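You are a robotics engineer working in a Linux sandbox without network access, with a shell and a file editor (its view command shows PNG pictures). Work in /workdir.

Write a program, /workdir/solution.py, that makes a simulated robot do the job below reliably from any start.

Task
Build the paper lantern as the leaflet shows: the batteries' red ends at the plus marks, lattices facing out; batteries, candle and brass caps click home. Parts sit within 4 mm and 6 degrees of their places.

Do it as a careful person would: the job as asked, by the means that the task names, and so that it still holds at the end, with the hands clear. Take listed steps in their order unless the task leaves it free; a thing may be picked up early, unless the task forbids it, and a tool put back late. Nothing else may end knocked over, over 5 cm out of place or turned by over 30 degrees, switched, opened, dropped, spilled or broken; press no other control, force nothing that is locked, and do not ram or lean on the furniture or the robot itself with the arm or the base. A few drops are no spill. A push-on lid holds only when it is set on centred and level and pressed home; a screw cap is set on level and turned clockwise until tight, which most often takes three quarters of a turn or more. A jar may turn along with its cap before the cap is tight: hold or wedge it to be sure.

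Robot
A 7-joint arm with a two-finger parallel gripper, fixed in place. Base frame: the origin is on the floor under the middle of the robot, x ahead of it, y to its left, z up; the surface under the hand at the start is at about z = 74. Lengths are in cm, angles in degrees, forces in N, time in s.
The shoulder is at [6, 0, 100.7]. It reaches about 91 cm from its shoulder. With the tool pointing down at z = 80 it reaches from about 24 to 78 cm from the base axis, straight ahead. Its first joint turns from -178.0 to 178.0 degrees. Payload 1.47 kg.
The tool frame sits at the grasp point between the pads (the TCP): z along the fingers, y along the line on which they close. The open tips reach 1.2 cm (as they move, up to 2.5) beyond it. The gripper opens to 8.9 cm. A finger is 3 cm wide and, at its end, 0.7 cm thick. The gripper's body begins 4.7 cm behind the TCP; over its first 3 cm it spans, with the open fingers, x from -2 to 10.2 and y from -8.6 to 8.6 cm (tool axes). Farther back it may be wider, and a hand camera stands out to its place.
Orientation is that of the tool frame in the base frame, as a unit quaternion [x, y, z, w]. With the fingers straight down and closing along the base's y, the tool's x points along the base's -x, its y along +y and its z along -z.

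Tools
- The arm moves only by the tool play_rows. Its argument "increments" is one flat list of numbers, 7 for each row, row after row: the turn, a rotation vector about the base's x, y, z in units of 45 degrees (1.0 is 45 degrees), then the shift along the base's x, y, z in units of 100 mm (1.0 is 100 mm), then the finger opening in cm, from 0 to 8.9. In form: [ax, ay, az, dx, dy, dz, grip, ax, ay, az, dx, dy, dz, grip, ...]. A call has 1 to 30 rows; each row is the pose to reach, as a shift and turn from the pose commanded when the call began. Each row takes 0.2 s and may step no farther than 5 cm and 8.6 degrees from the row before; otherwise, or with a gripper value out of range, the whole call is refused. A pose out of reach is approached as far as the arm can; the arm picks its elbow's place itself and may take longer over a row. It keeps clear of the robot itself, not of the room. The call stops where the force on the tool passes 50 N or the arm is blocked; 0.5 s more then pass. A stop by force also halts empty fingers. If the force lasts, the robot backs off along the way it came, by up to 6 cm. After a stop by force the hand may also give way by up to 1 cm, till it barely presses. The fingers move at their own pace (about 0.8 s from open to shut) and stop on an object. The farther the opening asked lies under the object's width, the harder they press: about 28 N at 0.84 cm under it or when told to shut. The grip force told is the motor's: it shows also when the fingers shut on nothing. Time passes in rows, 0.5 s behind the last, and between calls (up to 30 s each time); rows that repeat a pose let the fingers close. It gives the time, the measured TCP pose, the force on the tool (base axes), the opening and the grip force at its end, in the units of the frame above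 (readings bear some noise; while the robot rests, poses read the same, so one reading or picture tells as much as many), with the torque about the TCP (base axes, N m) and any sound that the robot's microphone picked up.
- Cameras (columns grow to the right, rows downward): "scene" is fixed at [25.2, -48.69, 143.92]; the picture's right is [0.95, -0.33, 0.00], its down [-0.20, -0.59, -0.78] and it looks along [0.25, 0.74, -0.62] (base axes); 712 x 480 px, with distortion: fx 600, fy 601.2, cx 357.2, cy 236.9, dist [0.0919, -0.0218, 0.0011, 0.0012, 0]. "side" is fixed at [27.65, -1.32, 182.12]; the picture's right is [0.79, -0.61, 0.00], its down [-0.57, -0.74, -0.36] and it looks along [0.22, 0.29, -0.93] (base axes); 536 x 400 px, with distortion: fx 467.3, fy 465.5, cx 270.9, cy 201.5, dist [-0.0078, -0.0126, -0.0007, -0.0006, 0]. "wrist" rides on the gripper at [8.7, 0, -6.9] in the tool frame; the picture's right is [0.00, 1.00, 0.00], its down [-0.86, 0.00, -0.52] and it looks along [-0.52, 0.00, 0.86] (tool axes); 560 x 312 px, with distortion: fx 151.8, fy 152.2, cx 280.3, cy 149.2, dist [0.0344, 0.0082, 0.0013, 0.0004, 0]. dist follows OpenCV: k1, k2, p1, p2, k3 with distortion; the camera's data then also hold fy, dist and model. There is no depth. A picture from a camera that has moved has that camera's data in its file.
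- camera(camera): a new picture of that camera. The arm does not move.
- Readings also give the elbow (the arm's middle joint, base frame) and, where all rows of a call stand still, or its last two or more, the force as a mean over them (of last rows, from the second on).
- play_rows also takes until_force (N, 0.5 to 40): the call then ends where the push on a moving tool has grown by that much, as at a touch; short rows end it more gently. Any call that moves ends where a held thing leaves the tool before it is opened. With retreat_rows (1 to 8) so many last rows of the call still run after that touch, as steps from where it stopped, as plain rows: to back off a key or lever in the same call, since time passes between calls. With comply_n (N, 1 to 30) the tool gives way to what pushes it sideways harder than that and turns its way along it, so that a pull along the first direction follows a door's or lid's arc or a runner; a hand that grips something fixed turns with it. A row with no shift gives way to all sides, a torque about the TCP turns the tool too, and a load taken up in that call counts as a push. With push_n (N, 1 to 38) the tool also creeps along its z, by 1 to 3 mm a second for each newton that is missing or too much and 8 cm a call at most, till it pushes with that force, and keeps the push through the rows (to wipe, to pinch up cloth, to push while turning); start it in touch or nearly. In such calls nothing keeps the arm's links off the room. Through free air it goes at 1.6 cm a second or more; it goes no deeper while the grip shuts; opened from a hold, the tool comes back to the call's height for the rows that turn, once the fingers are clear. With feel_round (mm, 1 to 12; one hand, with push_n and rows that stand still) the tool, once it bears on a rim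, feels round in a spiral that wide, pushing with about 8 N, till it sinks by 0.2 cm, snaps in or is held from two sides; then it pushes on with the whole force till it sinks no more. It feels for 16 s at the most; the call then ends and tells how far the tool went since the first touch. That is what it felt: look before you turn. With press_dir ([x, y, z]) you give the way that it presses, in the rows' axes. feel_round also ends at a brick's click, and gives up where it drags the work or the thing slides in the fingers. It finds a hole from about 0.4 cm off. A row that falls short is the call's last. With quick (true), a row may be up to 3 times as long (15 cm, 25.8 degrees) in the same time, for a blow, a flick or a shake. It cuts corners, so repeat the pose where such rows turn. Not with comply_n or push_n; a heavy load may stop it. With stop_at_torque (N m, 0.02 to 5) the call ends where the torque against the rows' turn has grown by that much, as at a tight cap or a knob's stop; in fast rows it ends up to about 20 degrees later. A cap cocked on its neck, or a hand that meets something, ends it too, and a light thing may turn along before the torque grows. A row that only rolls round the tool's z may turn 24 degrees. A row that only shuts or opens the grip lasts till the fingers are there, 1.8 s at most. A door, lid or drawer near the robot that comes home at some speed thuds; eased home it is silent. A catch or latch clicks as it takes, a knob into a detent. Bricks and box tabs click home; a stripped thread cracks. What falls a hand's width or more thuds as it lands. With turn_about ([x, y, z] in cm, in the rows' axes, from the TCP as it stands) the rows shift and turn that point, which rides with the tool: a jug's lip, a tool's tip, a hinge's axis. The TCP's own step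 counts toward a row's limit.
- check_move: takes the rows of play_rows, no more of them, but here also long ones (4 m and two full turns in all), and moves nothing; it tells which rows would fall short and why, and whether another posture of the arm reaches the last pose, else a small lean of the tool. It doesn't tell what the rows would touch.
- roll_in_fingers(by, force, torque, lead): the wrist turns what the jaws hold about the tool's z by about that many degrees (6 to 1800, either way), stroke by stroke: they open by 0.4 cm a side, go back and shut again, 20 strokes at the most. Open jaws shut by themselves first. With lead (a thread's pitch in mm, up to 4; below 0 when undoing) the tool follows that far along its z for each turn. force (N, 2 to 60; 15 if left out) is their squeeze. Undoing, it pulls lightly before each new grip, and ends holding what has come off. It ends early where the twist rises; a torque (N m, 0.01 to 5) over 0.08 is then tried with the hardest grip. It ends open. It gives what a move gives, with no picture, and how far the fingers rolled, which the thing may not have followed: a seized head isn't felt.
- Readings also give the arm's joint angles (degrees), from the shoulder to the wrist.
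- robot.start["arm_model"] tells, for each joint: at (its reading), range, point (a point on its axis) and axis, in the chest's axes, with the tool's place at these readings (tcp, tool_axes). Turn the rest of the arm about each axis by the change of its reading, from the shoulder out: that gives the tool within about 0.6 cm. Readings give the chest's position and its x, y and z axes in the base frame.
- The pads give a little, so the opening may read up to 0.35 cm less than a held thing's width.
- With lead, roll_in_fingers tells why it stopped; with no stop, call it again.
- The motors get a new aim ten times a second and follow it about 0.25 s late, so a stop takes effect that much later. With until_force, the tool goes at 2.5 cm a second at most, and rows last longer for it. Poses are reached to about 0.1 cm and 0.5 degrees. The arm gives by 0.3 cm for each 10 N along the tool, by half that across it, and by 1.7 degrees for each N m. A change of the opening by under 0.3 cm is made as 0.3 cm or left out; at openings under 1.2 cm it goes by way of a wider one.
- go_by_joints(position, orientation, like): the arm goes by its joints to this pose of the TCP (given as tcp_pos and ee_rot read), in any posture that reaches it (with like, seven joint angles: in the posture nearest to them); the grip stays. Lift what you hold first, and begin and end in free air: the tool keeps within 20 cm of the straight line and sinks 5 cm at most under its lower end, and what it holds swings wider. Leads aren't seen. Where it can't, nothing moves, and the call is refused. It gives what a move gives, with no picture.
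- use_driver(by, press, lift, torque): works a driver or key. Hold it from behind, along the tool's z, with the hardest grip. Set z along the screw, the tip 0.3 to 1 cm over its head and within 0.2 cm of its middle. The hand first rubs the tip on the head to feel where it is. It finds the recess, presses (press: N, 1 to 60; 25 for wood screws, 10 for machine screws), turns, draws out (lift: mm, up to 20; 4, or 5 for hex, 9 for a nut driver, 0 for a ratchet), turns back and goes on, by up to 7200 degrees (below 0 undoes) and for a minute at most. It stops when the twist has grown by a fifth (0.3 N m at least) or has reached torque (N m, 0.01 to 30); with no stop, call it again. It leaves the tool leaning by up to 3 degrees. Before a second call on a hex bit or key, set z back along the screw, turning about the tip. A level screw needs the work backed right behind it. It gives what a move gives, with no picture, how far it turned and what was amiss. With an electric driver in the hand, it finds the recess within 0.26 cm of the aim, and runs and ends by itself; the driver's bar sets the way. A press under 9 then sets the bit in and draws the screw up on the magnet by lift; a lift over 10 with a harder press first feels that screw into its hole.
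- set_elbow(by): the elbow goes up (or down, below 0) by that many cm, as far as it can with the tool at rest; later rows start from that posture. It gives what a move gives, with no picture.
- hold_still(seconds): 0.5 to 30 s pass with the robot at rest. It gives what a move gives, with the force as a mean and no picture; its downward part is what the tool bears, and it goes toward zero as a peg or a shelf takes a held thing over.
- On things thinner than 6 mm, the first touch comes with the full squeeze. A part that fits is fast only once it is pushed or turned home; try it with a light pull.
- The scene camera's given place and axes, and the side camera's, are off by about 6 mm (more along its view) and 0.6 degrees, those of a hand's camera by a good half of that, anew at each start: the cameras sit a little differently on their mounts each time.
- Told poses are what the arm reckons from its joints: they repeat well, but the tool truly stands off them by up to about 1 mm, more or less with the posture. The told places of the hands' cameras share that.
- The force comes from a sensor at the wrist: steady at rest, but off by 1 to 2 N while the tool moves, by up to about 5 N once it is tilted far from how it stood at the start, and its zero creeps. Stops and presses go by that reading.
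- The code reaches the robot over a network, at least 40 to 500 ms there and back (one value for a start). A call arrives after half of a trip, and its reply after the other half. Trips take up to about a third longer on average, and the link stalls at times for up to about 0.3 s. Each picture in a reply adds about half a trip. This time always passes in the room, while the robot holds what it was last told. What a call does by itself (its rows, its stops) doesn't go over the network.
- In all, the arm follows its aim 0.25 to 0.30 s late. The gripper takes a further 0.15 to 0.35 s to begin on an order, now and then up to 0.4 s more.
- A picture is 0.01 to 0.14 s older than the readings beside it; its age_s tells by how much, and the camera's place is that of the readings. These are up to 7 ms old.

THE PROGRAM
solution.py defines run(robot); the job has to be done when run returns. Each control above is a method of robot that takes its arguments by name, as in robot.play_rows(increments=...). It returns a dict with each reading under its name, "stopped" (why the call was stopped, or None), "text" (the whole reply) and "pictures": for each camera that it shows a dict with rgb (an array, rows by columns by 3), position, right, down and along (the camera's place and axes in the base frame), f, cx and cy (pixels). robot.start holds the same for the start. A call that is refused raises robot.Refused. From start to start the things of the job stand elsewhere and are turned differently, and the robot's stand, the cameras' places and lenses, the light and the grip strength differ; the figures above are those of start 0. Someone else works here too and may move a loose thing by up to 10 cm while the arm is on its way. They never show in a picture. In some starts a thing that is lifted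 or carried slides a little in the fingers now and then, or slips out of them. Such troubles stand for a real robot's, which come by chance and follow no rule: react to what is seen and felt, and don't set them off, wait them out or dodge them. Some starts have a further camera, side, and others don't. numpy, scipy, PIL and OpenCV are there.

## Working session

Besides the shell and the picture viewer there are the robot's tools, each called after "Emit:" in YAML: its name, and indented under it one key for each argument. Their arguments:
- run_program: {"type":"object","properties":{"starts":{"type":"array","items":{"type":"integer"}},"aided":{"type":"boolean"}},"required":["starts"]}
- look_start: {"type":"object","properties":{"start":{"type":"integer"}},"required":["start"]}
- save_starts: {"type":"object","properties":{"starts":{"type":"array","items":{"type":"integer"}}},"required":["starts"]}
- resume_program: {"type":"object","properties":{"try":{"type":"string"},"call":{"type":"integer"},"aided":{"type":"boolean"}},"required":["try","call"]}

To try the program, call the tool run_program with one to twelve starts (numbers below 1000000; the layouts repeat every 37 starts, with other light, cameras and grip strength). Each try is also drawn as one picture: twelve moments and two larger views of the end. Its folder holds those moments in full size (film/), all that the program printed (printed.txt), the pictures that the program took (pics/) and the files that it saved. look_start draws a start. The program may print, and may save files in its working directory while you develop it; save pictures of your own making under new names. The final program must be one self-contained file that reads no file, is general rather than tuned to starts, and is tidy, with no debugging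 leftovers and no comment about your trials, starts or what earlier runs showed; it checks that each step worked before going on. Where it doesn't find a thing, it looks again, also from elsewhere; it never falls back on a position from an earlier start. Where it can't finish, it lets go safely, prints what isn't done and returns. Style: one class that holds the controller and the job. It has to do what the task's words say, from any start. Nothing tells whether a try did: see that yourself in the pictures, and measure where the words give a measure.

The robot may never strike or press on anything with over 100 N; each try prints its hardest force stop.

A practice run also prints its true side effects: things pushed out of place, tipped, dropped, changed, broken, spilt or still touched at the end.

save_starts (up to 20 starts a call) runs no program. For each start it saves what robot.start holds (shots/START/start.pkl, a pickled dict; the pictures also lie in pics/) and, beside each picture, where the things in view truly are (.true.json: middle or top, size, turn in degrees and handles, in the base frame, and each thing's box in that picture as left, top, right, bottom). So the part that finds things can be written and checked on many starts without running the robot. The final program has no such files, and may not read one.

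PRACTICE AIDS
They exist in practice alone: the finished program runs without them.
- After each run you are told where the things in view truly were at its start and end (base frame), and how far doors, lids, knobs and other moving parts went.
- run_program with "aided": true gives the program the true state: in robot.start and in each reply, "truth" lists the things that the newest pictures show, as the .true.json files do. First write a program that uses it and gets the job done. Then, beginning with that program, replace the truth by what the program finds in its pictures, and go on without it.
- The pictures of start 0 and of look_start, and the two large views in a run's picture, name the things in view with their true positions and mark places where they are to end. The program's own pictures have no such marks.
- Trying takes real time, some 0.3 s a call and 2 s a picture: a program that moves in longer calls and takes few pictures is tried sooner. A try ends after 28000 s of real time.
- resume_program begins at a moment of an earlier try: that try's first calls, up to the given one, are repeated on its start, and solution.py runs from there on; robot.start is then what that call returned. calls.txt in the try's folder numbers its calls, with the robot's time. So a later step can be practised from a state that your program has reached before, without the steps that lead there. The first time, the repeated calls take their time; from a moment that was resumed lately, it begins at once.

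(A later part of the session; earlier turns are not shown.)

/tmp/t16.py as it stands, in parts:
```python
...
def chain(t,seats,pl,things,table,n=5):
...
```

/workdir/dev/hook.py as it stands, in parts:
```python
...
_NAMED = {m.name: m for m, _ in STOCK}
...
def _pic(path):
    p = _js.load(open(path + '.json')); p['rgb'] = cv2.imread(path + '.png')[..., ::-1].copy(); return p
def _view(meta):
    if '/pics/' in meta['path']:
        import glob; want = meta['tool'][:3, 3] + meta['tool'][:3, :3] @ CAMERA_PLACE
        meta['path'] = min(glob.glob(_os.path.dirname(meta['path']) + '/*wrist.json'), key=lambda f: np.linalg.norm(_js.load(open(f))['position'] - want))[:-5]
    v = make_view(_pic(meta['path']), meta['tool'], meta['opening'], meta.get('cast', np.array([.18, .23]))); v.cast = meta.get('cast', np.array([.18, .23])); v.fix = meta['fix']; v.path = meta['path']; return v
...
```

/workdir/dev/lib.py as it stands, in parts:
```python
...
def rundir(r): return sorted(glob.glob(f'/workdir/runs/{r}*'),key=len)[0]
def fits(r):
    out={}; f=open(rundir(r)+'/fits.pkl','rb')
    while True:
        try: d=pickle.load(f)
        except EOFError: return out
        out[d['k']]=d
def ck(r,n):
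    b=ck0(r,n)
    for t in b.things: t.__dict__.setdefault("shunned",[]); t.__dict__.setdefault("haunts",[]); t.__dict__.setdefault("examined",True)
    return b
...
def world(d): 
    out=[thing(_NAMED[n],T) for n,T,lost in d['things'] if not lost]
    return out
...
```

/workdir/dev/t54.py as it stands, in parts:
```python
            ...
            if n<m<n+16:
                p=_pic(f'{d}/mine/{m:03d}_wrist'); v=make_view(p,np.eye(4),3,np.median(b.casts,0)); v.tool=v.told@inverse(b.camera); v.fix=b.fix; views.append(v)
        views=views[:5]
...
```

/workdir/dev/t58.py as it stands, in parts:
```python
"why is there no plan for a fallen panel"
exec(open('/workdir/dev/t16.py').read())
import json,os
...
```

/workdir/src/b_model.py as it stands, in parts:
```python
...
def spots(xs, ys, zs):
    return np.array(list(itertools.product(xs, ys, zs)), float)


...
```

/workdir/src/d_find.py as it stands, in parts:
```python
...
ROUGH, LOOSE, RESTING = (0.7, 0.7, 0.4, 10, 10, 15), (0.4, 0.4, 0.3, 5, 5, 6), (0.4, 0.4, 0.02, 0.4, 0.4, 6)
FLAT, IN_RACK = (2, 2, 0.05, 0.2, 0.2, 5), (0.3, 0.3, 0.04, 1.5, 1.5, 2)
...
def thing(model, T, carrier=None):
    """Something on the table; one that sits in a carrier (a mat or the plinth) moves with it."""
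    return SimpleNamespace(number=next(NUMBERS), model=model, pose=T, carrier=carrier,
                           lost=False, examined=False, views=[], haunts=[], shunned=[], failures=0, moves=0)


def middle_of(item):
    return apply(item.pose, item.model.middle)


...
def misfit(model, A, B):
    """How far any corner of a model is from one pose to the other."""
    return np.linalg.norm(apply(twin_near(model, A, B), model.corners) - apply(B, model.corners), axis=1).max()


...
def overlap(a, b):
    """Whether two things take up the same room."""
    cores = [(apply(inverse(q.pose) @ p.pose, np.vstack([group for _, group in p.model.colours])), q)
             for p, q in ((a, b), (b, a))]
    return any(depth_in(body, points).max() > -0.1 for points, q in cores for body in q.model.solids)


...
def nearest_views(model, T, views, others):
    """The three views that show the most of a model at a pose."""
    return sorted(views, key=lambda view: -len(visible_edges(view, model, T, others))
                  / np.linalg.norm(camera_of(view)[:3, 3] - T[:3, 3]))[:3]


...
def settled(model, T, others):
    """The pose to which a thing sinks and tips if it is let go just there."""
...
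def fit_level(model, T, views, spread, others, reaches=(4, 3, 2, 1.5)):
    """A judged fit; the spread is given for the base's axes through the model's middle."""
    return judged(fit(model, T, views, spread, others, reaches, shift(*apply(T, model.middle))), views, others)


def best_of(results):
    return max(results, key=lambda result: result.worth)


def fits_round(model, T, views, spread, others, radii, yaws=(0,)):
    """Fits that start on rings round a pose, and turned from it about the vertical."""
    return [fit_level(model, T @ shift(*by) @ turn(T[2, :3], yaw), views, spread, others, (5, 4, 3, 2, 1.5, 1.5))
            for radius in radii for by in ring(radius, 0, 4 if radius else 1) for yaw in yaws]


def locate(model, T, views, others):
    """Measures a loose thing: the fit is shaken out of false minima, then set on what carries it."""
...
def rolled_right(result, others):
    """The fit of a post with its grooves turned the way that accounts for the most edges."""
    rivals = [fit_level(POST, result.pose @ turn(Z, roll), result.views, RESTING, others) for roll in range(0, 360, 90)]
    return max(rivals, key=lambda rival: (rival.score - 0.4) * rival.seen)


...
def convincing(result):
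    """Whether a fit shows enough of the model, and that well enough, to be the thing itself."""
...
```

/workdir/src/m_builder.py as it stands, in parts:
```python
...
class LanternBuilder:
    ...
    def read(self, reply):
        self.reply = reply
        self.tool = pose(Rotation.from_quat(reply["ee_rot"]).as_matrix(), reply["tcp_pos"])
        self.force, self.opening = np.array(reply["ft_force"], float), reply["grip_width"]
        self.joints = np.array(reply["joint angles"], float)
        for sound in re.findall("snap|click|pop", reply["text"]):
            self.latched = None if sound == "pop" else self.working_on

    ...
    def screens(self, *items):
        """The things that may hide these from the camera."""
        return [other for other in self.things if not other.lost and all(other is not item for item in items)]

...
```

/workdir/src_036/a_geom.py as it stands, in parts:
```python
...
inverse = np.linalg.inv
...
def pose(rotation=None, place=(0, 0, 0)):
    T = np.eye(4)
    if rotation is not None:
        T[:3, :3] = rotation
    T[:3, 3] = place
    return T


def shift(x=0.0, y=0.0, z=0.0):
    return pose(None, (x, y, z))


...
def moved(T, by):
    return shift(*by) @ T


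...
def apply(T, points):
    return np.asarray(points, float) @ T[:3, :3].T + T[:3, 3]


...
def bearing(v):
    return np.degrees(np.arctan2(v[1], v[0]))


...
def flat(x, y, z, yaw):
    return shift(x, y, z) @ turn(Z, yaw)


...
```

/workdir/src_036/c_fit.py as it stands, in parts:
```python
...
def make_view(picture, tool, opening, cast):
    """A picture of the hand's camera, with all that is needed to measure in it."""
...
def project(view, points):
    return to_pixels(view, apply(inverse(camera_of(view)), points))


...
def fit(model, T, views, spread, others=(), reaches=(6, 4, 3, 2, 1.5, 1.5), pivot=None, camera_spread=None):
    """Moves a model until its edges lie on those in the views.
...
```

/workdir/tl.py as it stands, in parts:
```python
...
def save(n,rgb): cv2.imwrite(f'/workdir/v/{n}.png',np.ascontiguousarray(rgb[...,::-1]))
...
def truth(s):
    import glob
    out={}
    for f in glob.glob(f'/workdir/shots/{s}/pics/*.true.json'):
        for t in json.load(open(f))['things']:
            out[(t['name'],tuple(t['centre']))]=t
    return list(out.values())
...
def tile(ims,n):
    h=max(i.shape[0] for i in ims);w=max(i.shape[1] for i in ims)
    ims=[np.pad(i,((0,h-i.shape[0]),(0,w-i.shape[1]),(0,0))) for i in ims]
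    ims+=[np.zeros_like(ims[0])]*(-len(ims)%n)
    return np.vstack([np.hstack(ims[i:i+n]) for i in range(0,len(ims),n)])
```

```bash
cd /workdir && cat > dev/slips2.py <<'EOF'
"where really slipped posts ended"
import glob,json,sys,os
for d in sorted(glob.glob('/workdir/runs/0[23]*')):
    if d.split('/')[-1][:3] in ('034','035','037') or not os.path.exists(d+'/log.txt') or not os.path.exists(d+'/truth.log'): continue
    L=[x for x in open(d+'/log.txt').read().split('\n') if x[:1].isdigit()]
    T=None
    for i,l in enumerate(L):
        if 'TROUBLE' in l and 'slipped' in l and sys.argv[1] in l:
            T=T or [(int(l.split(' ',1)[0]),json.loads(l.split(' ',1)[1])) for l in open(d+'/truth.log')]
            n=int(l.split()[0]); name=sys.argv[1]
            before=[x[1] for m,t in T if m<n for x in t if name in x[0]]
            new=[x[1:] for m,t in T if n<m<n+40 for x in t if name in x[0] and min(sum((a-b)**2 for a,b in zip(x[1],q)) for q in before)>1][:1]
            nxt=[x.split('TROUBLE')[1][:34] for x in L[i+1:] if 'TROUBLE' in x and int(x.split()[0])<n+120]
            print(d.split('/')[-1],n,new,nxt[:3])
EOF
python dev/slips2.py post; python dev/slips2.py battery; python dev/slips2.py rail; python dev/slips2.py roof; sed -n 1,58p src/c_fit.py
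```

```text
020_start30 178 [[[59.1, 49.9, 75.0], -137.0, 90]] [' there is no way to take a post', ' there is no way to take a post', ' there is no way to take a post']
022_start5 224 [[[58.8, -14.5, 75.0], 172.0, 90]] []
024_start26 205 [[[66.7, -41.3, 87.3], -93.0, 0]] [' a post was not found again']
025_start23 233 [[[68.7, 10.8, 77.8], 127.0, 90]] [' a post was not found again']
025_start35 216 [[[58.4, -6.4, 75.0], 0.0, 90]] []
025_start36 198 [[[46.8, 34.1, 77.0], 14.0, 72]] []
026_start33 274 [[[61.7, 32.2, 75.8], 95.0, 90]] []
029_start70 288 [[[58.9, 47.3, 75.0], -166.0, 90]] [' a post slipped out of the fingers']
029_start70 350 [[[66.2, 24.1, 87.4], -40.0, 0]] [' a post was not found again']
031_start72 225 [[[54.2, -18.6, 75.8], -90.0, 90]] []
033_start91 230 [[[52.0, -49.5, 87.3], -90.0, 0]] []
036_start93 198 [[[48.0, 43.5, 75.0], -142.0, 90]] []
020_start4 39 [[[28.5, -52.3, 75.1], 9.0, 15]] []
021_start30 36 [[[47.8, -14.8, 0.7], -142.0, 174]] [' a battery could not be made out', ' the fingers did not get hold of a', ' the fingers did not get hold of a']
024_start21 103 [[[83.9, 2.2, 74.7], 150.0, 61]] []
024_start29 54 [[[42.1, -40.2, 78.8], 111.0, 12]] []
025_start26 87 [[[59.3, -58.7, 74.7], -17.0, 18]] []
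025_start32 68 [[[39.5, -40.2, 78.9], 99.0, 12]] []
031_start79 64 [[[47.2, -13.7, 78.6], 92.0, 22]] []
036_start96 113 [[[55.6, -40.3, 74.7], -143.0, 126]] []
036_start98 68 [[[45.2, 31.8, 74.7], -132.0, 107]] []
022_start5 2946 [[[45.9, -35.0, 79.1], -91.0, 180]] [' there is no way to take a rail']


# ---------------------------------------------------------------- pictures

# How much redder and yellower than grey the table top is.
TABLE_HUE = np.array([0.27, 0.37])


def ramp(value, none, full):
    return np.clip((value - none) / (full - none), 0, 1)


def tones(rgb):
    """Redness, yellowness and lightness of each pixel, and of a sample of the bright ones clear of the fingers."""
    log = np.log(cv2.GaussianBlur(np.float32(rgb)[..., :3], (0, 0), 0.7) + 8)
    every = np.dstack([log[..., 0] - log[..., 1], log[..., 1] - log[..., 2], log.mean(2)])
    upper = every[:len(every) * 55 // 100:2, ::2].reshape(-1, 3)
    return every, upper[upper[:, 2] > np.percentile(upper[:, 2], 90) - 0.6]


def colour_cast(rgb):
    """The redness and yellowness of grey, from a wide view that shows mostly grey things and the table top."""
    hues, cast = tones(rgb)[1][:, :2], np.array([0.18, 0.23])
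    for _ in range(3):
        cast = np.median(hues - np.outer((hues - cast).sum(1) > TABLE_HUE.sum() / 2, TABLE_HUE), axis=0)
    return cast


def materials(rgb, cast):
    """How much each pixel looks like each material, whatever the light and the camera's cast."""
    every, bright = tones(rgb)
    tint = (bright[:, :2] - cast).sum(1)
    grey, board = bright[tint < 0.21], bright[tint > 0.39]
    white = np.clip(np.median(grey[:, :2], axis=0), cast - 0.05, cast + 0.05) if len(grey) > 300 else cast
    level = np.median((board if len(board) > 300 else bright)[:, 2])
    red, yellow, light = np.float32(every - (*white, level)).transpose(2, 0, 1)
    tint, woody = red + yellow, red - 0.75 * yellow - 0.06 * light
    return dict(
        grey=ramp(tint, 0.38, 0.22) * ramp(light, -1.2, -0.8), pale=ramp(tint, 0.38, 0.22) * ramp(light, -0.4, -0.2),
        table=ramp(tint, 0.3, 0.4) * ramp(woody, 0.1, 0.06) * ramp(light, -0.6, -0.4),
        wood=ramp(woody, 0.05, 0.1) * ramp(woody, 0.5, 0.4) * ramp(red, 0.1, 0.2),
        timber=ramp(red, 0.1, 0.25) * ramp(light, 0.1, -0.2),
        red=ramp(red - yellow, 0.3, 0.5), pink=ramp(red - yellow, 0.22, 0.45),
        dark=ramp(tint, 0.15, 0) * ramp(light, 0, -0.2),
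        brass=ramp(yellow - red, 0.2, 0.4), flame=ramp(yellow - red, 0.08, 0.2) * ramp(yellow, 0.15, 0.3),
        cream=ramp(yellow, 0.02, 0.06) * ramp(yellow, 0.26, 0.18) * ramp(red, 0.15, 0.09) * ramp(light, 0, 0.3))


def make_view(picture, tool, opening, cast):
    """A picture of the hand's camera, with all that is needed to measure in it."""
    axes = np.c_[picture["right"], picture["down"], picture["along"]]
    rgb = np.asarray(picture["rgb"])[..., :3].astype(np.float32)
    return SimpleNamespace(
        smooth=cv2.GaussianBlur(rgb, (0, 0), 0.5), tool=tool, opening=opening,
        materials={name: np.uint8(255 * share) for name, share in materials(rgb, cast).items()},
        told=pose(Rotation.from_matrix(axes).as_matrix(), picture["position"]), fix=np.eye(4),
        focal=np.array([picture["f"], picture.get("fy", picture["f"])], float),
        centre=np.array([picture["cx"], picture["cy"]], float),
```

```bash
cd /workdir && cat > dev/t60.py <<'EOF'
import json,sys,collections
for run,n in (('024_start26',205),('029_start70',350),('025_start23',233),('033_start91',230)):
    T=[(int(l.split(' ',1)[0]),json.loads(l.split(' ',1)[1])) for l in open(f'/workdir/runs/{run}/truth.log')]
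    c=collections.Counter((tuple(x[1]),x[3]) for m,t in T if m>n for x in t if 'post' in x[0])
    print(run,[x[1] for m,t in T if m>n for x in t if 'plinth' in x[0]][:1],c.most_common(7))
EOF
python dev/t60.py; cat dev/t16.py | head -30
```

```text
024_start26 [[60.3, -9.0, 76.0]] [(((53.1, -13.5, 83.0), 0), 150), (((67.0, -34.8, 83.0), 0), 150), (((67.4, -4.5, 83.0), 0), 146), (((55.8, -1.8, 83.0), 0), 141), (((66.4, -47.8, 83.0), 0), 7), (((66.7, -41.3, 83.0), 0), 2), (((66.7, -41.3, 87.3), 0), 1)]
029_start70 [[39.5, 44.0, 76.0]] [(((36.0, 36.3, 83.0), 0), 159), (((42.5, 26.2, 82.1), 0), 158), (((47.3, 40.5, 83.0), 0), 155), (((31.8, 47.5, 83.0), 0), 150), (((71.4, 20.0, 83.0), 0), 7), (((66.2, 24.0, 83.0), 0), 2), (((42.5, 26.2, 82.2), 0), 1)]
025_start23 [[46.6, 27.8, 76.0]] [(((47.0, 19.3, 83.0), 0), 249), (((46.1, 36.3, 83.0), 0), 249), (((38.1, 27.3, 83.0), 0), 249), (((55.0, 28.3, 83.0), 0), 195), (((68.7, 10.8, 77.8), 90), 46), (((12.0, 50.1, 82.9), 0), 4), (((68.7, 10.8, 82.1), 90), 1)]
033_start91 [[46.8, -10.9, 76.0]] [(((54.9, -13.5, 83.0), 0), 102), (((38.7, -8.3, 83.0), 0), 97), (((44.2, -19.0, 83.0), 0), 84), (((49.4, -2.8, 83.0), 0), 61), (((49.3, -2.8, 83.0), 0), 37), (((44.1, -18.9, 83.0), 0), 24), (((51.9, -43.0, 83.0), 0), 9)]
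exec(open('/workdir/dev/lib.py').read())
import time
def chain(t,seats,pl,things,table,n=5):
    txt=f'{t.model.name[:4]} r{np.linalg.norm(middle_of(t)[:2]-SHOULDER[:2]):.0f}'
    for k in range(n):
        t0=time.time(); p=best_plan(t,seats,pl,things,table) or best_plan(t,seats,pl,things,table,None,.15)
        if p is None: return txt+f' NONE({time.time()-t0:.0f}s) at{t.pose[:3,3]} z{t.pose[:3,2]}',None
        txt+=f' {"seat" if p.seat else "stage"}{p.cost:.1f}'+(f'({tilt_of(t.pose@p.grasp):.0f}/{tilt_of(p.place):.0f})' if p.cost>3 else '')+(f'[{time.time()-t0:.0f}s]' if time.time()-t0>6 else '')
        if p.seat: return txt,p
        t.pose=p.goal; t.moves+=1
    return txt+' LOOP',None
def scene(s):
    things,table,out=_U(open(f'/workdir/runs/016_start{s}/collect.pkl','rb')).load()
    for t in things: t.moves=0; t.shunned=[]
    for t,vs in out:
        if t.model in (BATTERY,CANDLE,CAP) and len(vs)>1:
            oth=[o for o in things if o is not t]; t.pose=identify(t.model,plan_under(t,oth),vs[:2],oth).pose
    return things,table,next(t for t in things if t.model is PLINTH)
if sys.argv[0].endswith('t16.py'):
  for s in map(int,sys.argv[1:]):
    things,table,pl=scene(s); res=[]
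    for name,seats in leaflet_steps():
        m=seats[0].model
        for t in [t for t in things if t.model is m and t.carrier is not pl and (m is not RAIL or t.pose[2,2]*seats[0].pose[2,2]>0)][:len(seats)]:
            txt,p=chain(t,seats,pl,things,table)
            if p is None or p.cost>3.5 or 'stage' in txt: res.append(txt)
            seat=p.seat if p else seats[0]; t.pose=pl.pose@seat.pose; t.carrier=pl; seats.remove(seat)
    print(s,'; '.join(res))
```

```bash
cd /workdir && cat > dev/t61.py <<'EOF'
"views after a drop of a long part"
exec(open('/workdir/dev/t16.py').read())
import json,os
CASES=[('037_start41',218,'post'),('037_start42',162,'post'),('037_start43',162,'post'),('037_start49',244,'post'),('029_start70',350,'post'),('025_start23',233,'post'),
 ('037_start44',412,'rail'),('037_start47',428,'rail'),('037_start48',476,'rail'),('037_start51',431,'rail'),('037_start43',1084,'roof')]
def case(run,n,name,span=22):
    d=rundir(run); T=[(int(l.split(' ',1)[0]),json.loads(l.split(' ',1)[1])) for l in open(d+'/truth.log')]
    before=[x[1] for m,t in T if m<n for x in t if name in x[0]]
    new=[x[1:] for m,t in T if n<m<n+span for x in t if name in x[0] and min(sum((a-b)**2 for a,b in zip(x[1],q)) for q in before)>1]
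    b=ck(run,n); item=[t for t in b.things if t.lost and t.model.name.startswith(name)][-1]; views=[]
    for m,t in T:
        if n<m<n+span:
            p=_pic(f'{d}/mine/{m:03d}_wrist'); v=make_view(p,np.eye(4),3,np.median(b.casts,0)); v.tool=v.told@inverse(b.camera); v.fix=b.fix; v.n=m; views.append(v)
    return b,item,views,new[0] if new else None
if sys.argv[0].endswith('t61.py'):
  ims=[]
  for k in map(int,sys.argv[1:]):
    b,item,views,new=case(*CASES[k]); print(CASES[k],new,[v.n for v in views],middle_of(item))
    for v in (views[:5]+views[:1]*5)[:5]:
        c=project(v,np.array([new[0]]))[0]; lo=np.clip(c-(75,75),0,(410,162)).astype(int); sl=np.s_[lo[1]:lo[1]+150,lo[0]:lo[0]+150]
        a=up(v.smooth[sl].clip(0,255).astype(np.uint8),2); cv2.putText(a,f'{k}:{v.n}',(3,16),0,.55,(255,255,255),2); cv2.circle(a,tuple(((c-lo)*2).astype(int)),3,(0,255,255),-1)
        ims+=[a]
  save('t1',tile(ims,5))
EOF
python dev/t61.py 0 1 3 4
```

```text
('037_start41', 218, 'post') [[48.2, -8.8, 77.8], 60.0, 90] [220, 222, 224, 226, 228, 231, 233, 235, 237, 239] [39.82 -8.42 80.95]
('037_start42', 162, 'post') [[51.3, -27.9, 82.9], -48.0, 0] [164, 166, 168, 170, 172, 175, 177, 179, 181, 183] [ 51.24 -27.97  80.95]
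('037_start49', 244, 'post') [[62.9, 24.3, 82.9], -25.0, 0] [247, 249, 251, 254, 256, 258, 261, 263, 265] [62.86 24.45 80.95]
('029_start70', 350, 'post') [[66.2, 24.1, 87.4], -40.0, 0] [352, 354, 359, 362, 368, 370] [42.12 26.05 85.28]
```

View /workdir/v/t1.png

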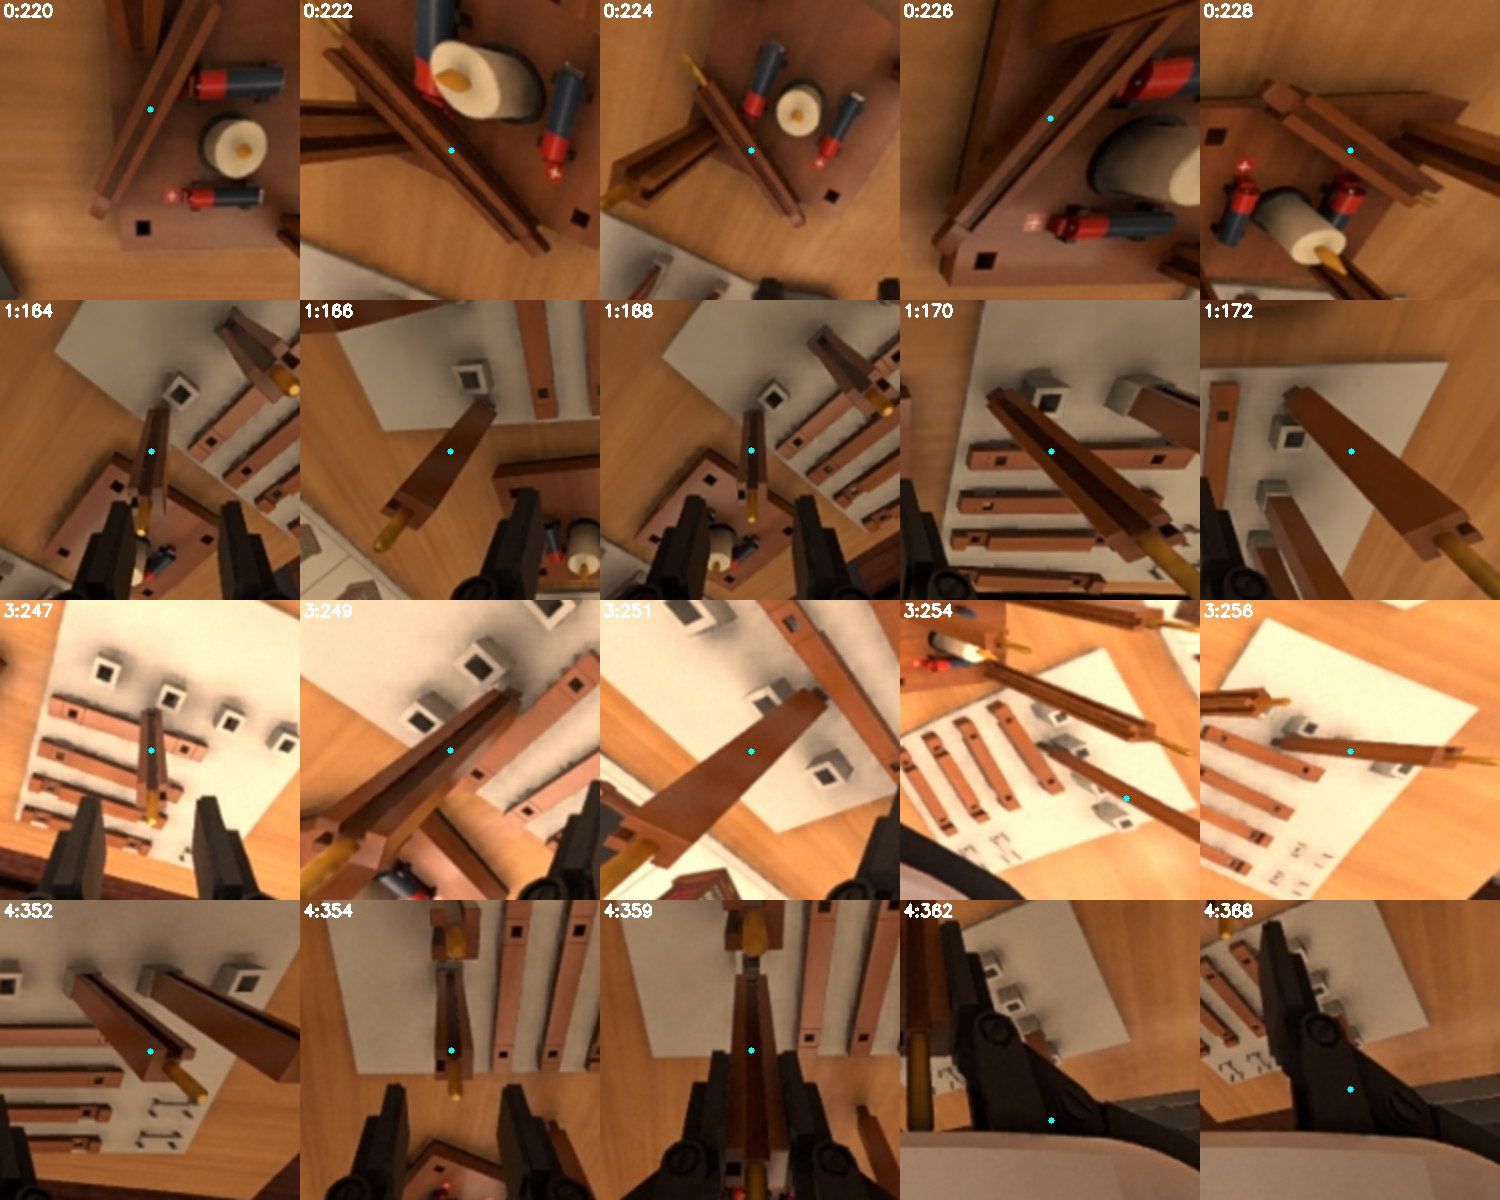

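```bash
cd /workdir && sed -n 50,56p src/d_find.py && cat > dev/t62.py <<'EOF'
exec(open('/workdir/dev/t61.py').read().split("if sys.argv[0]")[0])
def tool_at(run,n):
    return None
for k in map(int,sys.argv[1:]):
    run,n,name=CASES[k]; b,item,views,new=case(run,n,name); m=item.model; oth=b.screens(item)
    T=moved(item.pose,25*Z); T0=settled(m,T,oth)
    print(k,CASES[k],'truth',new,'fall',apply(T0,(m.corners.min(0)+m.corners.max(0))/2),T0[:3,2])
    vs=nearest_views(m,T0,views[:6],oth)[:2]; t0=time.time()
    for nm,sp in (('rack',IN_RACK),('loose',LOOSE),('rough',ROUGH)):
        r=best_of(fits_round(m,T0,vs,sp,oth,(0,.5,1.1),(0,-15,15))); r2=locate(m,r.pose,vs,oth)
        print('  ',nm,[v.n for v in vs],*[f's{q.score:.2f} c{q.colour:.2f} n{q.seen:.0f} {apply(q.pose,(m.corners.min(0)+m.corners.max(0))/2)} mis{misfit(m,q.pose,T0):.1f} {convincing(q)} |' for q in (r,r2)],f'{time.time()-t0:.0f}s')
    seats=[s for s in next(ss for nn,ss in b.steps if any(s.part is None and s.model is m for s in ss)) if s.part is None]
    if convincing(r2):
        item.pose=r2.pose; item.lost=False; print('   ',chain(item,seats,b.plinth,b.things,b.table)[0])
EOF
python dev/t62.py 1 2 3 6 7 8 9 10
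```

```text
    """Whether two things take up the same room."""
    cores = [(apply(inverse(q.pose) @ p.pose, np.vstack([group for _, group in p.model.colours])), q)
             for p, q in ((a, b), (b, a))]
    return any(depth_in(body, points).max() > -0.1 for points, q in cores for body in q.model.solids)


def ground_height(points, things):
1 ('037_start42', 162, 'post') truth [[51.3, -27.9, 82.9], -48.0, 0] fall [ 51.24 -27.97  82.93] [-0.  0.  1.]
   rack [170, 164] s0.75 c1.00 n887 [ 51.23 -28.07  82.94] mis0.1 True | s0.75 c1.00 n886 [ 51.23 -28.07  82.93] mis0.1 True | 1s
   loose [170, 164] s0.75 c1.00 n888 [ 51.23 -28.07  82.94] mis0.1 True | s0.75 c1.00 n886 [ 51.23 -28.07  82.93] mis0.1 True | 2s
   rough [170, 164] s0.75 c1.00 n889 [ 51.23 -28.07  82.95] mis0.1 True | s0.75 c1.00 n886 [ 51.23 -28.07  82.93] mis0.1 True | 3s
    post r53 seat1.2
2 ('037_start43', 162, 'post') truth [[48.1, -4.9, 82.1], 173.0, 0] fall [48.13 -4.75 82.13] [ 0. -0.  1.]
   rack [172, 166] s0.66 c1.00 n1251 [48.14 -4.64 82.12] mis0.2 True | s0.66 c1.00 n1254 [48.12 -4.64 82.13] mis0.2 True | 1s
   loose [172, 166] s0.66 c1.00 n1252 [48.12 -4.64 82.13] mis0.2 True | s0.66 c1.00 n1254 [48.12 -4.64 82.13] mis0.2 True | 2s
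   rough [172, 166] s0.66 c1.00 n1253 [48.12 -4.64 82.13] mis0.2 True | s0.66 c1.00 n1254 [48.12 -4.64 82.13] mis0.2 True | 3s
    post r42 seat0.8
3 ('037_start49', 244, 'post') truth [[62.9, 24.3, 82.9], -25.0, 0] fall [62.75 24.45 82.97] [-0.09  0.    1.  ]
   rack [249, 247] s0.54 c0.78 n1088 [62.6  24.46 82.98] mis0.7 True | s0.66 c1.00 n1015 [62.8  24.29 82.93] mis0.9 True | 1s
   loose [249, 247] s0.58 c0.78 n1015 [62.56 24.52 83.08] mis0.8 True | s0.66 c1.00 n1015 [62.8  24.29 82.93] mis0.9 True | 3s
   rough [249, 247] s0.57 c0.78 n1046 [62.58 24.49 83.09] mis0.7 True | s0.66 c1.00 n1014 [62.8  24.29 82.93] mis0.9 True | 4s
    post r62 seat0.9
6 ('037_start44', 412, 'rail') truth [[48.3, 41.2, 89.2], 107.0, 0] fall [48.4  41.26 89.21] [0.01 0.   1.  ]
   rack [417, 419] s0.79 c1.00 n954 [48.27 41.22 89.19] mis0.3 True | s0.78 c1.00 n947 [48.28 41.22 89.2 ] mis0.3 True | 1s
   loose [417, 419] s0.80 c1.00 n948 [48.21 41.23 89.09] mis0.3 True | s0.78 c1.00 n940 [48.28 41.21 89.2 ] mis0.3 True | 2s
   rough [417, 419] s0.80 c1.00 n951 [48.21 41.23 89.09] mis0.3 True | s0.79 c1.00 n937 [48.29 41.21 89.21] mis0.3 True | 4s
    rail r59 seat2.2
7 ('037_start47', 428, 'rail') truth [[51.1, -11.3, 82.8], -99.0, 68] fall [52.84 -8.46 90.34] [-0.14  0.14 -0.98]
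   rack [435, 433] s0.15 c0.62 n1259 [52.85 -8.41 90.34] mis2.3 False | s0.20 c0.52 n926 [53.18 -7.55 90.41] mis3.9 False | 1s
   loose [435, 433] s0.16 c0.62 n1254 [52.82 -8.42 90.38] mis2.4 False | s0.18 c0.62 n1160 [52.69 -8.21 89.6 ] mis2.7 False | 2s
   rough [435, 433] s0.17 c0.61 n1252 [52.8  -8.41 90.38] mis2.4 False | s0.23 c0.54 n927 [53.05 -7.92 90.15] mis3.8 False | 3s
8 ('037_start48', 476, 'rail') truth [[54.5, 8.5, 89.7], -46.0, 167] fall [54.35  8.34 89.41] [-0. -0. -1.]
   rack [480, 484] s0.31 c0.99 n895 [54.62  7.97 89.41] mis0.5 False | s0.61 c1.00 n1069 [54.36  8.56 89.86] mis0.9 True | 2s
   loose [480, 484] s0.61 c1.00 n1053 [54.38  8.49 89.84] mis0.8 True | s0.62 c1.00 n1057 [54.37  8.51 89.85] mis0.9 True | 3s
   rough [480, 484] s0.62 c1.00 n1057 [54.37  8.53 89.85] mis0.9 True | s0.62 c1.00 n1057 [54.37  8.5  89.85] mis0.9 True | 4s
    rail r49 seat1.2
9 ('037_start51', 431, 'rail') truth [[50.8, 3.5, 90.6], -34.0, 180] fall [50.67  3.54 90.61] [-0.   -0.01 -1.  ]
   rack [441, 433] s0.72 c1.00 n1278 [50.82  3.4  90.57] mis0.3 True | s0.71 c1.00 n1278 [50.8   3.44 90.59] mis0.2 True | 1s
   loose [441, 433] s0.72 c1.00 n1278 [50.84  3.36 90.53] mis0.4 True | s0.71 c1.00 n1278 [50.8   3.44 90.59] mis0.2 True | 2s
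   rough [441, 433] s0.72 c1.00 n1278 [50.85  3.36 90.53] mis0.4 True | s0.71 c1.00 n1278 [50.8   3.44 90.59] mis0.2 True | 3s
    rail r45 seat0.7
10 ('037_start43', 1084, 'roof') truth [[38.1, -0.4, 92.5], -132.0, 15] fall [37.84  1.43 92.37] [ 0.01 -0.04  1.  ]
   rack [1090, 1086] s0.23 c0.80 n822 [37.44  0.57 92.34] mis2.4 False | s0.72 c1.00 n759 [38.11 -0.32 92.47] mis3.0 True | 2s
   loose [1090, 1086] s0.28 c0.80 n825 [37.43  0.44 92.44] mis2.5 False | s0.71 c1.00 n757 [38.1  -0.3  92.47] mis3.0 True | 3s
   rough [1090, 1086] s0.29 c0.80 n825 [37.43  0.41 92.48] mis2.6 False | s0.71 c1.00 n757 [38.1  -0.29 92.47] mis3.0 True | 5s
    roof r32 seat1.2
```

```bash
cd /workdir && for p in 44:412 48:476 51:431; do s=${p%:*}; n=${p#*:}; echo == $s; awk -v n=$n '$1>=n' runs/037_start$s/log.txt | grep -v -e '---' -e resync | cut -c1-175 | head -n 11; done; echo; awk '$1>=139' runs/037_start41/log.txt | grep -v -e '---' -e resync | cut -c1-150 | head -n 8
```

```text
== 44
412 883s dropping rail 26 32 [48.39 41.31 96.42] 6
412 883s MISHAP a rail slipped out of the fingers
412 883s TROUBLE a rail slipped out of the fingers
417 889s haunt #133 rail s0.34 c0.95 n993 at[47.79 45.14 89.4 ] err[-0.51  3.94  0.2 ] yaw31 t0 1.26
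451 951s found #134 rail s0.62 c0.87 n322 at[ 0.82 47.94 74.3 ] err[-37.88  10.84 -15.1 ] yaw-1 t0
455 960s locate #135 rail s0.46 c0.43 n874 at[ 0.63 47.67 74.88] err[-38.07  10.57 -14.52] yaw-2 t0  new 0.55 alone 0.37 11.4 up 0.51 [-0.19 -0.27  0.58]
460 973s haunt #136 rail s0.35 c0.88 n934 at[46.89 45.95 89.4 ] err[-1.81  4.75  0.2 ] yaw37 t0 0.16
467 994s found #137 rail s0.46 c0.99 n353 at[48.53 36.78 75.38] err[ -0.17  -4.42 -13.82] yaw37 t0
471 1008s locate #138 rail s0.46 c0.98 n719 at[47.73 36.74 76.87] err[ -1.17  -4.76 -12.33] yaw-42 t0  new 0.46 alone 0.51 11.4 up -0.87 [-0.79 -0.03  1.49]
471 1008s TROUBLE there is no way to take a rail
475 1022s locate #139 rail s0.48 c1.00 n291 at[46.52 36.27 76.83] err[ -2.18  -5.13 -12.37] yaw-38 t0  new 0.42 alone 0.40 7.9 up -0.49 [-1.21 -0.47 -0.04]
== 48
476 964s dropping rail 12 14 [54.39  8.31 96.35] 6
476 964s MISHAP a rail slipped out of the fingers
476 964s TROUBLE a rail slipped out of the fingers
480 969s haunt #148 rail s0.44 c0.95 n796 at[54.26  8.29 89.4 ] err[-0.24 -0.21 -0.3 ] yaw-0 t167 0.21
520 1040s TROUBLE a rail was not found again
524 1051s haunt #149 rail s0.39 c1.00 n711 at[54.34  8.38 89.4 ] err[-0.16 -0.12 -0.3 ] yaw0 t167 0.13
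573 1133s found #150 rail s0.47 c0.99 n159 at[33.98 69.52 75.69] err[-12.02  61.02 -13.71] yaw43 t0
577 1143s locate #151 rail s0.34 c0.85 n846 at[34.6  71.7  74.29] err[-11.4   63.2  -15.11] yaw-44 t0  new 0.31 alone 0.30 2.6 up 0.01 [ 0.63  2.18 -1.4 ]
581 1154s haunt #152 rail s0.42 c1.00 n815 at[54.35  8.31 89.41] err[-0.15 -0.19 -0.29] yaw-0 t167 0.17
587 1171s found #153 rail s0.45 c0.99 n279 at[64.28 25.98 74.91] err[  9.78  17.48 -14.79] yaw13 t167
591 1182s locate #154 rail s0.10 c0.15 n809 at[64.28 25.83 74.83] err[  9.78  17.33 -14.87] yaw12 t167  new 0.12 alone 0.13 0.3 up -0.83 [ 0.01 -0.15 -0.09]
== 51
431 907s dropping rail 11 15 [50.73  3.52 96.51] 3
431 907s MISHAP a rail slipped out of the fingers
431 907s TROUBLE a rail slipped out of the fingers
435 912s haunt #140 rail s0.33 c0.70 n819 at[49.98 10.75 89.41] err[-0.82  7.25 -1.19] yaw13 t180 0.66
482 1001s TROUBLE a rail was not found again
486 1012s haunt #141 rail s0.34 c0.56 n923 at[50.08 10.69 89.39] err[-0.72  7.19 -1.21] yaw13 t180 0.65
504 1055s found #142 rail s0.49 c0.89 n631 at[ 24.29 -38.35  74.83] err[-21.51 -37.35 -14.57] yaw21 t180
509 1071s locate #143 rail s0.47 c0.55 n1040 at[ 24.06 -36.13  73.99] err[-21.74 -35.13 -15.41] yaw21 t180  new 0.23 alone 0.41 1.0 up 0.97 [-0.23  2.22 -0.84]
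513 1082s haunt #144 rail s0.28 c0.81 n817 at[49.93 10.53 89.4 ] err[-0.87  7.03 -1.2 ] yaw13 t180 0.43
561 1176s found #145 rail s0.50 c0.99 n163 at[33.26 70.49 74.65] err[ -9.04  63.69 -14.75] yaw16 t0
566 1194s locate #146 rail s0.27 c0.50 n1365 at[34.23 71.41 74.75] err[ -8.07  64.61 -14.65] yaw17 t0  new 0.20 alone 0.23 7.0 up 0.79 [0.97 0.92 0.1 ]

139 270s dropping candle 6 10 [ 46.11 -14.22  84.69] 0
139 270s MISHAP a candle slipped out of the fingers
139 270s TROUBLE a candle slipped out of the fingers
143 274s haunt #47 candle s0.76 c0.77 n300 at[ 46.17 -14.24  78.93] 0.06
147 279s locate #48 candle s0.82 c0.72 n328 at[ 46.15 -14.18  78.99]  new 0.80 alone 0.80 0.0 up 1.00 [-0.02  0.06  0.06]
154 290s pressed True 0.06 [-6.5  1.8 21. ] 1.76
157 294s refit #49 post s0.76 c0.70 n202 at[ 54.46 -31.36  81.9 ] err[-0.03 -0.06  0.07] yaw1 t0 0.76 [-0.02 -0.02 -0.  ] [-0.03  0.36  0.18]
157 294s plan post ('posts', 0) cost 1.3 open 3.8 gap 0.60 tilt 0/0 [  0.    0.   10.5 180.   -0.    0. ]
```

```bash
cd /workdir && cat > dev/t63.py <<'EOF'
"unconvincing haunt fits, located freely"
exec(open('/workdir/dev/lib.py').read())
import json,os
for d in sorted(glob.glob('/workdir/runs/03[1367]_*')):
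    run=d.split('/')[-1]
    if ' haunt ' not in open(d+'/log.txt').read(): continue
    T={int(l.split(' ',1)[0]):json.loads(l.split(' ',1)[1]) for l in open(d+'/truth.log')}; cnt={}
    for k,f in fits(run).items():
        m=_NAMED.get(f['model'])
        if f['tag']!='haunt' or m in PANELS: continue
        cnt[m.name]=cnt.get(m.name,0)+1
        if cnt[m.name]>3: continue
        vs=[_view(x) for x in f['views']]; oth=world(f); r=fit_level(m,f['pose'],vs,[.01]*6,oth,(1.5,))
        if convincing(r): continue
        q=locate(m,r.pose,vs,oth); c=apply(q.pose,(m.corners.min(0)+m.corners.max(0))/2)
        e=min([np.linalg.norm(c-x[1]) for x in T.get(f['n'],[]) if m.name in x[0]],default=-1)
        print(run,k,m.name,f's{r.score:.2f} -> s{q.score:.2f} c{q.colour:.2f} w{q.worth:.2f} mis{misfit(m,q.pose,r.pose):.1f} err{e:.1f}','CONV'*bool(convincing(q)))
EOF
python dev/t63.py
```

```text
031_start72 81 post s0.15 -> s0.15 c0.20 w0.06 mis0.1 err9.8 
031_start75 34 battery s0.40 -> s0.56 c0.40 w0.31 mis1.3 err5.6 
033_start88 150 cap s0.34 -> s0.89 c0.40 w0.49 mis1.5 err-1.0 
033_start90 160 cap s0.01 -> s0.07 c0.00 w0.02 mis1.3 err-1.0 
036_start93 162 cap s0.12 -> s0.12 c0.00 w0.03 mis0.1 err-1.0 
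036_start96 30 battery s0.29 -> s0.63 c0.80 w0.54 mis2.9 err0.4 CONV
036_start98 31 battery s0.46 -> s0.46 c0.40 w0.25 mis0.9 err7.3 
036_start98 168 cap s0.16 -> s0.20 c0.00 w0.05 mis0.5 err-1.0 
037_start40 174 roof s0.12 -> s0.18 c0.26 w0.08 mis1.5 err3.1 
037_start41 73 post s0.13 -> s0.15 c0.25 w0.06 mis1.0 err10.3 
037_start41 74 post s0.17 -> s0.18 c0.34 w0.09 mis1.3 err10.3 
037_start41 75 post s0.13 -> s0.16 c0.34 w0.08 mis0.9 err8.3 
037_start42 53 post s0.21 -> s0.75 c1.00 w0.74 mis2.3 err0.1 CONV
037_start42 79 post s0.28 -> s0.38 c0.52 w0.24 mis0.9 err1.6 
037_start43 53 post s0.22 -> s0.23 c0.32 w0.11 mis0.4 err4.2 
037_start43 57 post s0.26 -> s0.25 c0.38 w0.13 mis0.5 err8.2 
037_start43 82 post s0.18 -> s0.20 c0.06 w0.06 mis0.5 err13.3 
037_start43 179 rail s0.11 -> s0.10 c0.40 w0.06 mis1.1 err6.9 
037_start43 231 roof s0.30 -> s0.31 c0.73 w0.25 mis1.3 err1.3 
037_start43 232 roof s0.24 -> s0.39 c0.84 w0.34 mis2.4 err0.7 
037_start43 233 roof s0.24 -> s0.59 c0.70 w0.46 mis1.3 err1.7 CONV
037_start44 46 candle s0.04 -> s0.05 c0.07 w0.02 mis0.5 err-1.0 
037_start44 133 rail s0.34 -> s0.36 c0.93 w0.34 mis0.5 err3.7 
037_start44 136 rail s0.35 -> s0.36 c0.88 w0.33 mis0.2 err5.1 
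037_start45 42 candle s0.11 -> s0.11 c0.11 w0.04 mis1.0 err-1.0 
037_start46 182 cap s0.34 -> s0.39 c0.21 w0.16 mis0.8 err-1.0 
037_start47 133 rail s0.32 -> s0.40 c0.92 w0.38 mis0.9 err8.1 
037_start47 134 rail s0.40 -> s0.47 c0.98 w0.46 mis1.2 err8.4 CONV
037_start47 137 rail s0.36 -> s0.40 c0.86 w0.36 mis1.0 err8.3 
037_start48 24 battery s0.22 -> s0.31 c0.00 w0.08 mis1.3 err19.8 
037_start48 148 rail s0.43 -> s0.56 c0.95 w0.54 mis0.9 err0.1 CONV
037_start48 149 rail s0.38 -> s0.58 c0.95 w0.55 mis0.8 err0.1 CONV
037_start48 152 rail s0.42 -> s0.60 c1.00 w0.60 mis0.8 err0.1 CONV
037_start50 35 battery s0.15 -> s0.85 c1.00 w0.85 mis2.6 err0.1 CONV
037_start51 31 battery s0.40 -> s0.41 c0.81 w0.35 mis1.2 err3.9 
037_start51 43 candle s0.10 -> s0.10 c0.32 w0.05 mis1.1 err-1.0 
037_start51 140 rail s0.33 -> s0.41 c0.88 w0.37 mis1.9 err7.0 
037_start51 141 rail s0.34 -> s0.40 c0.99 w0.40 mis2.6 err7.7 
037_start51 144 rail s0.28 -> s0.38 c0.87 w0.34 mis1.1 err7.0 
```

```bash
cd /workdir && cat > dev/t64.py <<'EOF'
exec(open('/workdir/dev/t61.py').read().split("if sys.argv[0]")[0])
run,n,name=CASES[0]; b,item,views,new=case(run,n,name); m=item.model; oth=b.screens(item); pl=b.plinth
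vs=views[2:5]; t0=time.time()
poses=[pl.pose@flat(x,y,0,yaw)@m.lies[0] for x,y,yaw in spots(range(-7,8,2),range(-7,8,2),range(0,360,15))]
free=[T for T in poses if not any(overlap(thing(m,T),o) for o in oth if o.carrier is pl)]
print(len(poses),len(free),time.time()-t0); t0=time.time()
R=[fit(m,T,vs,(1,1,.02,.4,.4,8),oth,(8,5,3),shift(*apply(T,m.middle))) for T in free]; print(time.time()-t0)
R.sort(key=lambda r:-r.score)
for r in R[:8]:
    q=locate(m,r.pose,vs,oth); print(f'{r.score:.2f} {apply(r.pose,(0,0,6.27))} {bearing(r.pose[:3,2]):.0f} -> s{q.score:.2f} c{q.colour:.2f} {apply(q.pose,(0,0,6.27))}',convincing(q))
print(new,[round(r.score,2) for r in R[8:60:4]])
q=rolled_right(locate(m,R[0].pose,vs,oth),oth); item.pose=q.pose; item.lost=False
seats=[s for s in b.steps[2][1] if s.part is None]; print(chain(item,seats,pl,b.things,b.table)[0])
EOF
python dev/t64.py
```

```text
1536 485 0.5789411067962646
7.230391502380371
0.52 [47.82 -8.51 77.81] 150 -> s0.53 c0.49 [47.82 -8.5  77.82] False
0.40 [49.81 -9.66 77.8 ] -30 -> s0.53 c0.93 [48.28 -8.79 77.81] True
0.34 [43.98 -6.36 77.8 ] 151 -> s0.43 c0.46 [45.35 -7.09 77.81] False
0.33 [43.97 -7.92 77.8 ] -30 -> s0.35 c0.57 [43.77 -8.41 77.61] False
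0.32 [48.03 -7.92 77.8 ] -30 -> s0.53 c0.92 [48.28 -8.79 77.8 ] True
0.31 [ 50.02 -10.52  77.8 ] 150 -> s0.45 c0.50 [48.93 -9.15 77.82] False
0.29 [49.87 -8.71 77.79] 150 -> s0.48 c0.50 [48.18 -8.73 77.81] False
0.28 [45.85 -6.68 77.8 ] 151 -> s0.47 c0.46 [46.29 -7.64 77.81] False
[[48.2, -8.8, 77.8], 60.0, 90] [np.float64(0.25), np.float64(0.23), np.float64(0.21), np.float64(0.2), np.float64(0.2), np.float64(0.2), np.float64(0.19), np.float64(0.19), np.float64(0.19), np.float64(0.18), np.float64(0.18), np.float64(0.18), np.float64(0.18)]
post r44 stage2.2 stage7.2(37/53) seat1.0
```

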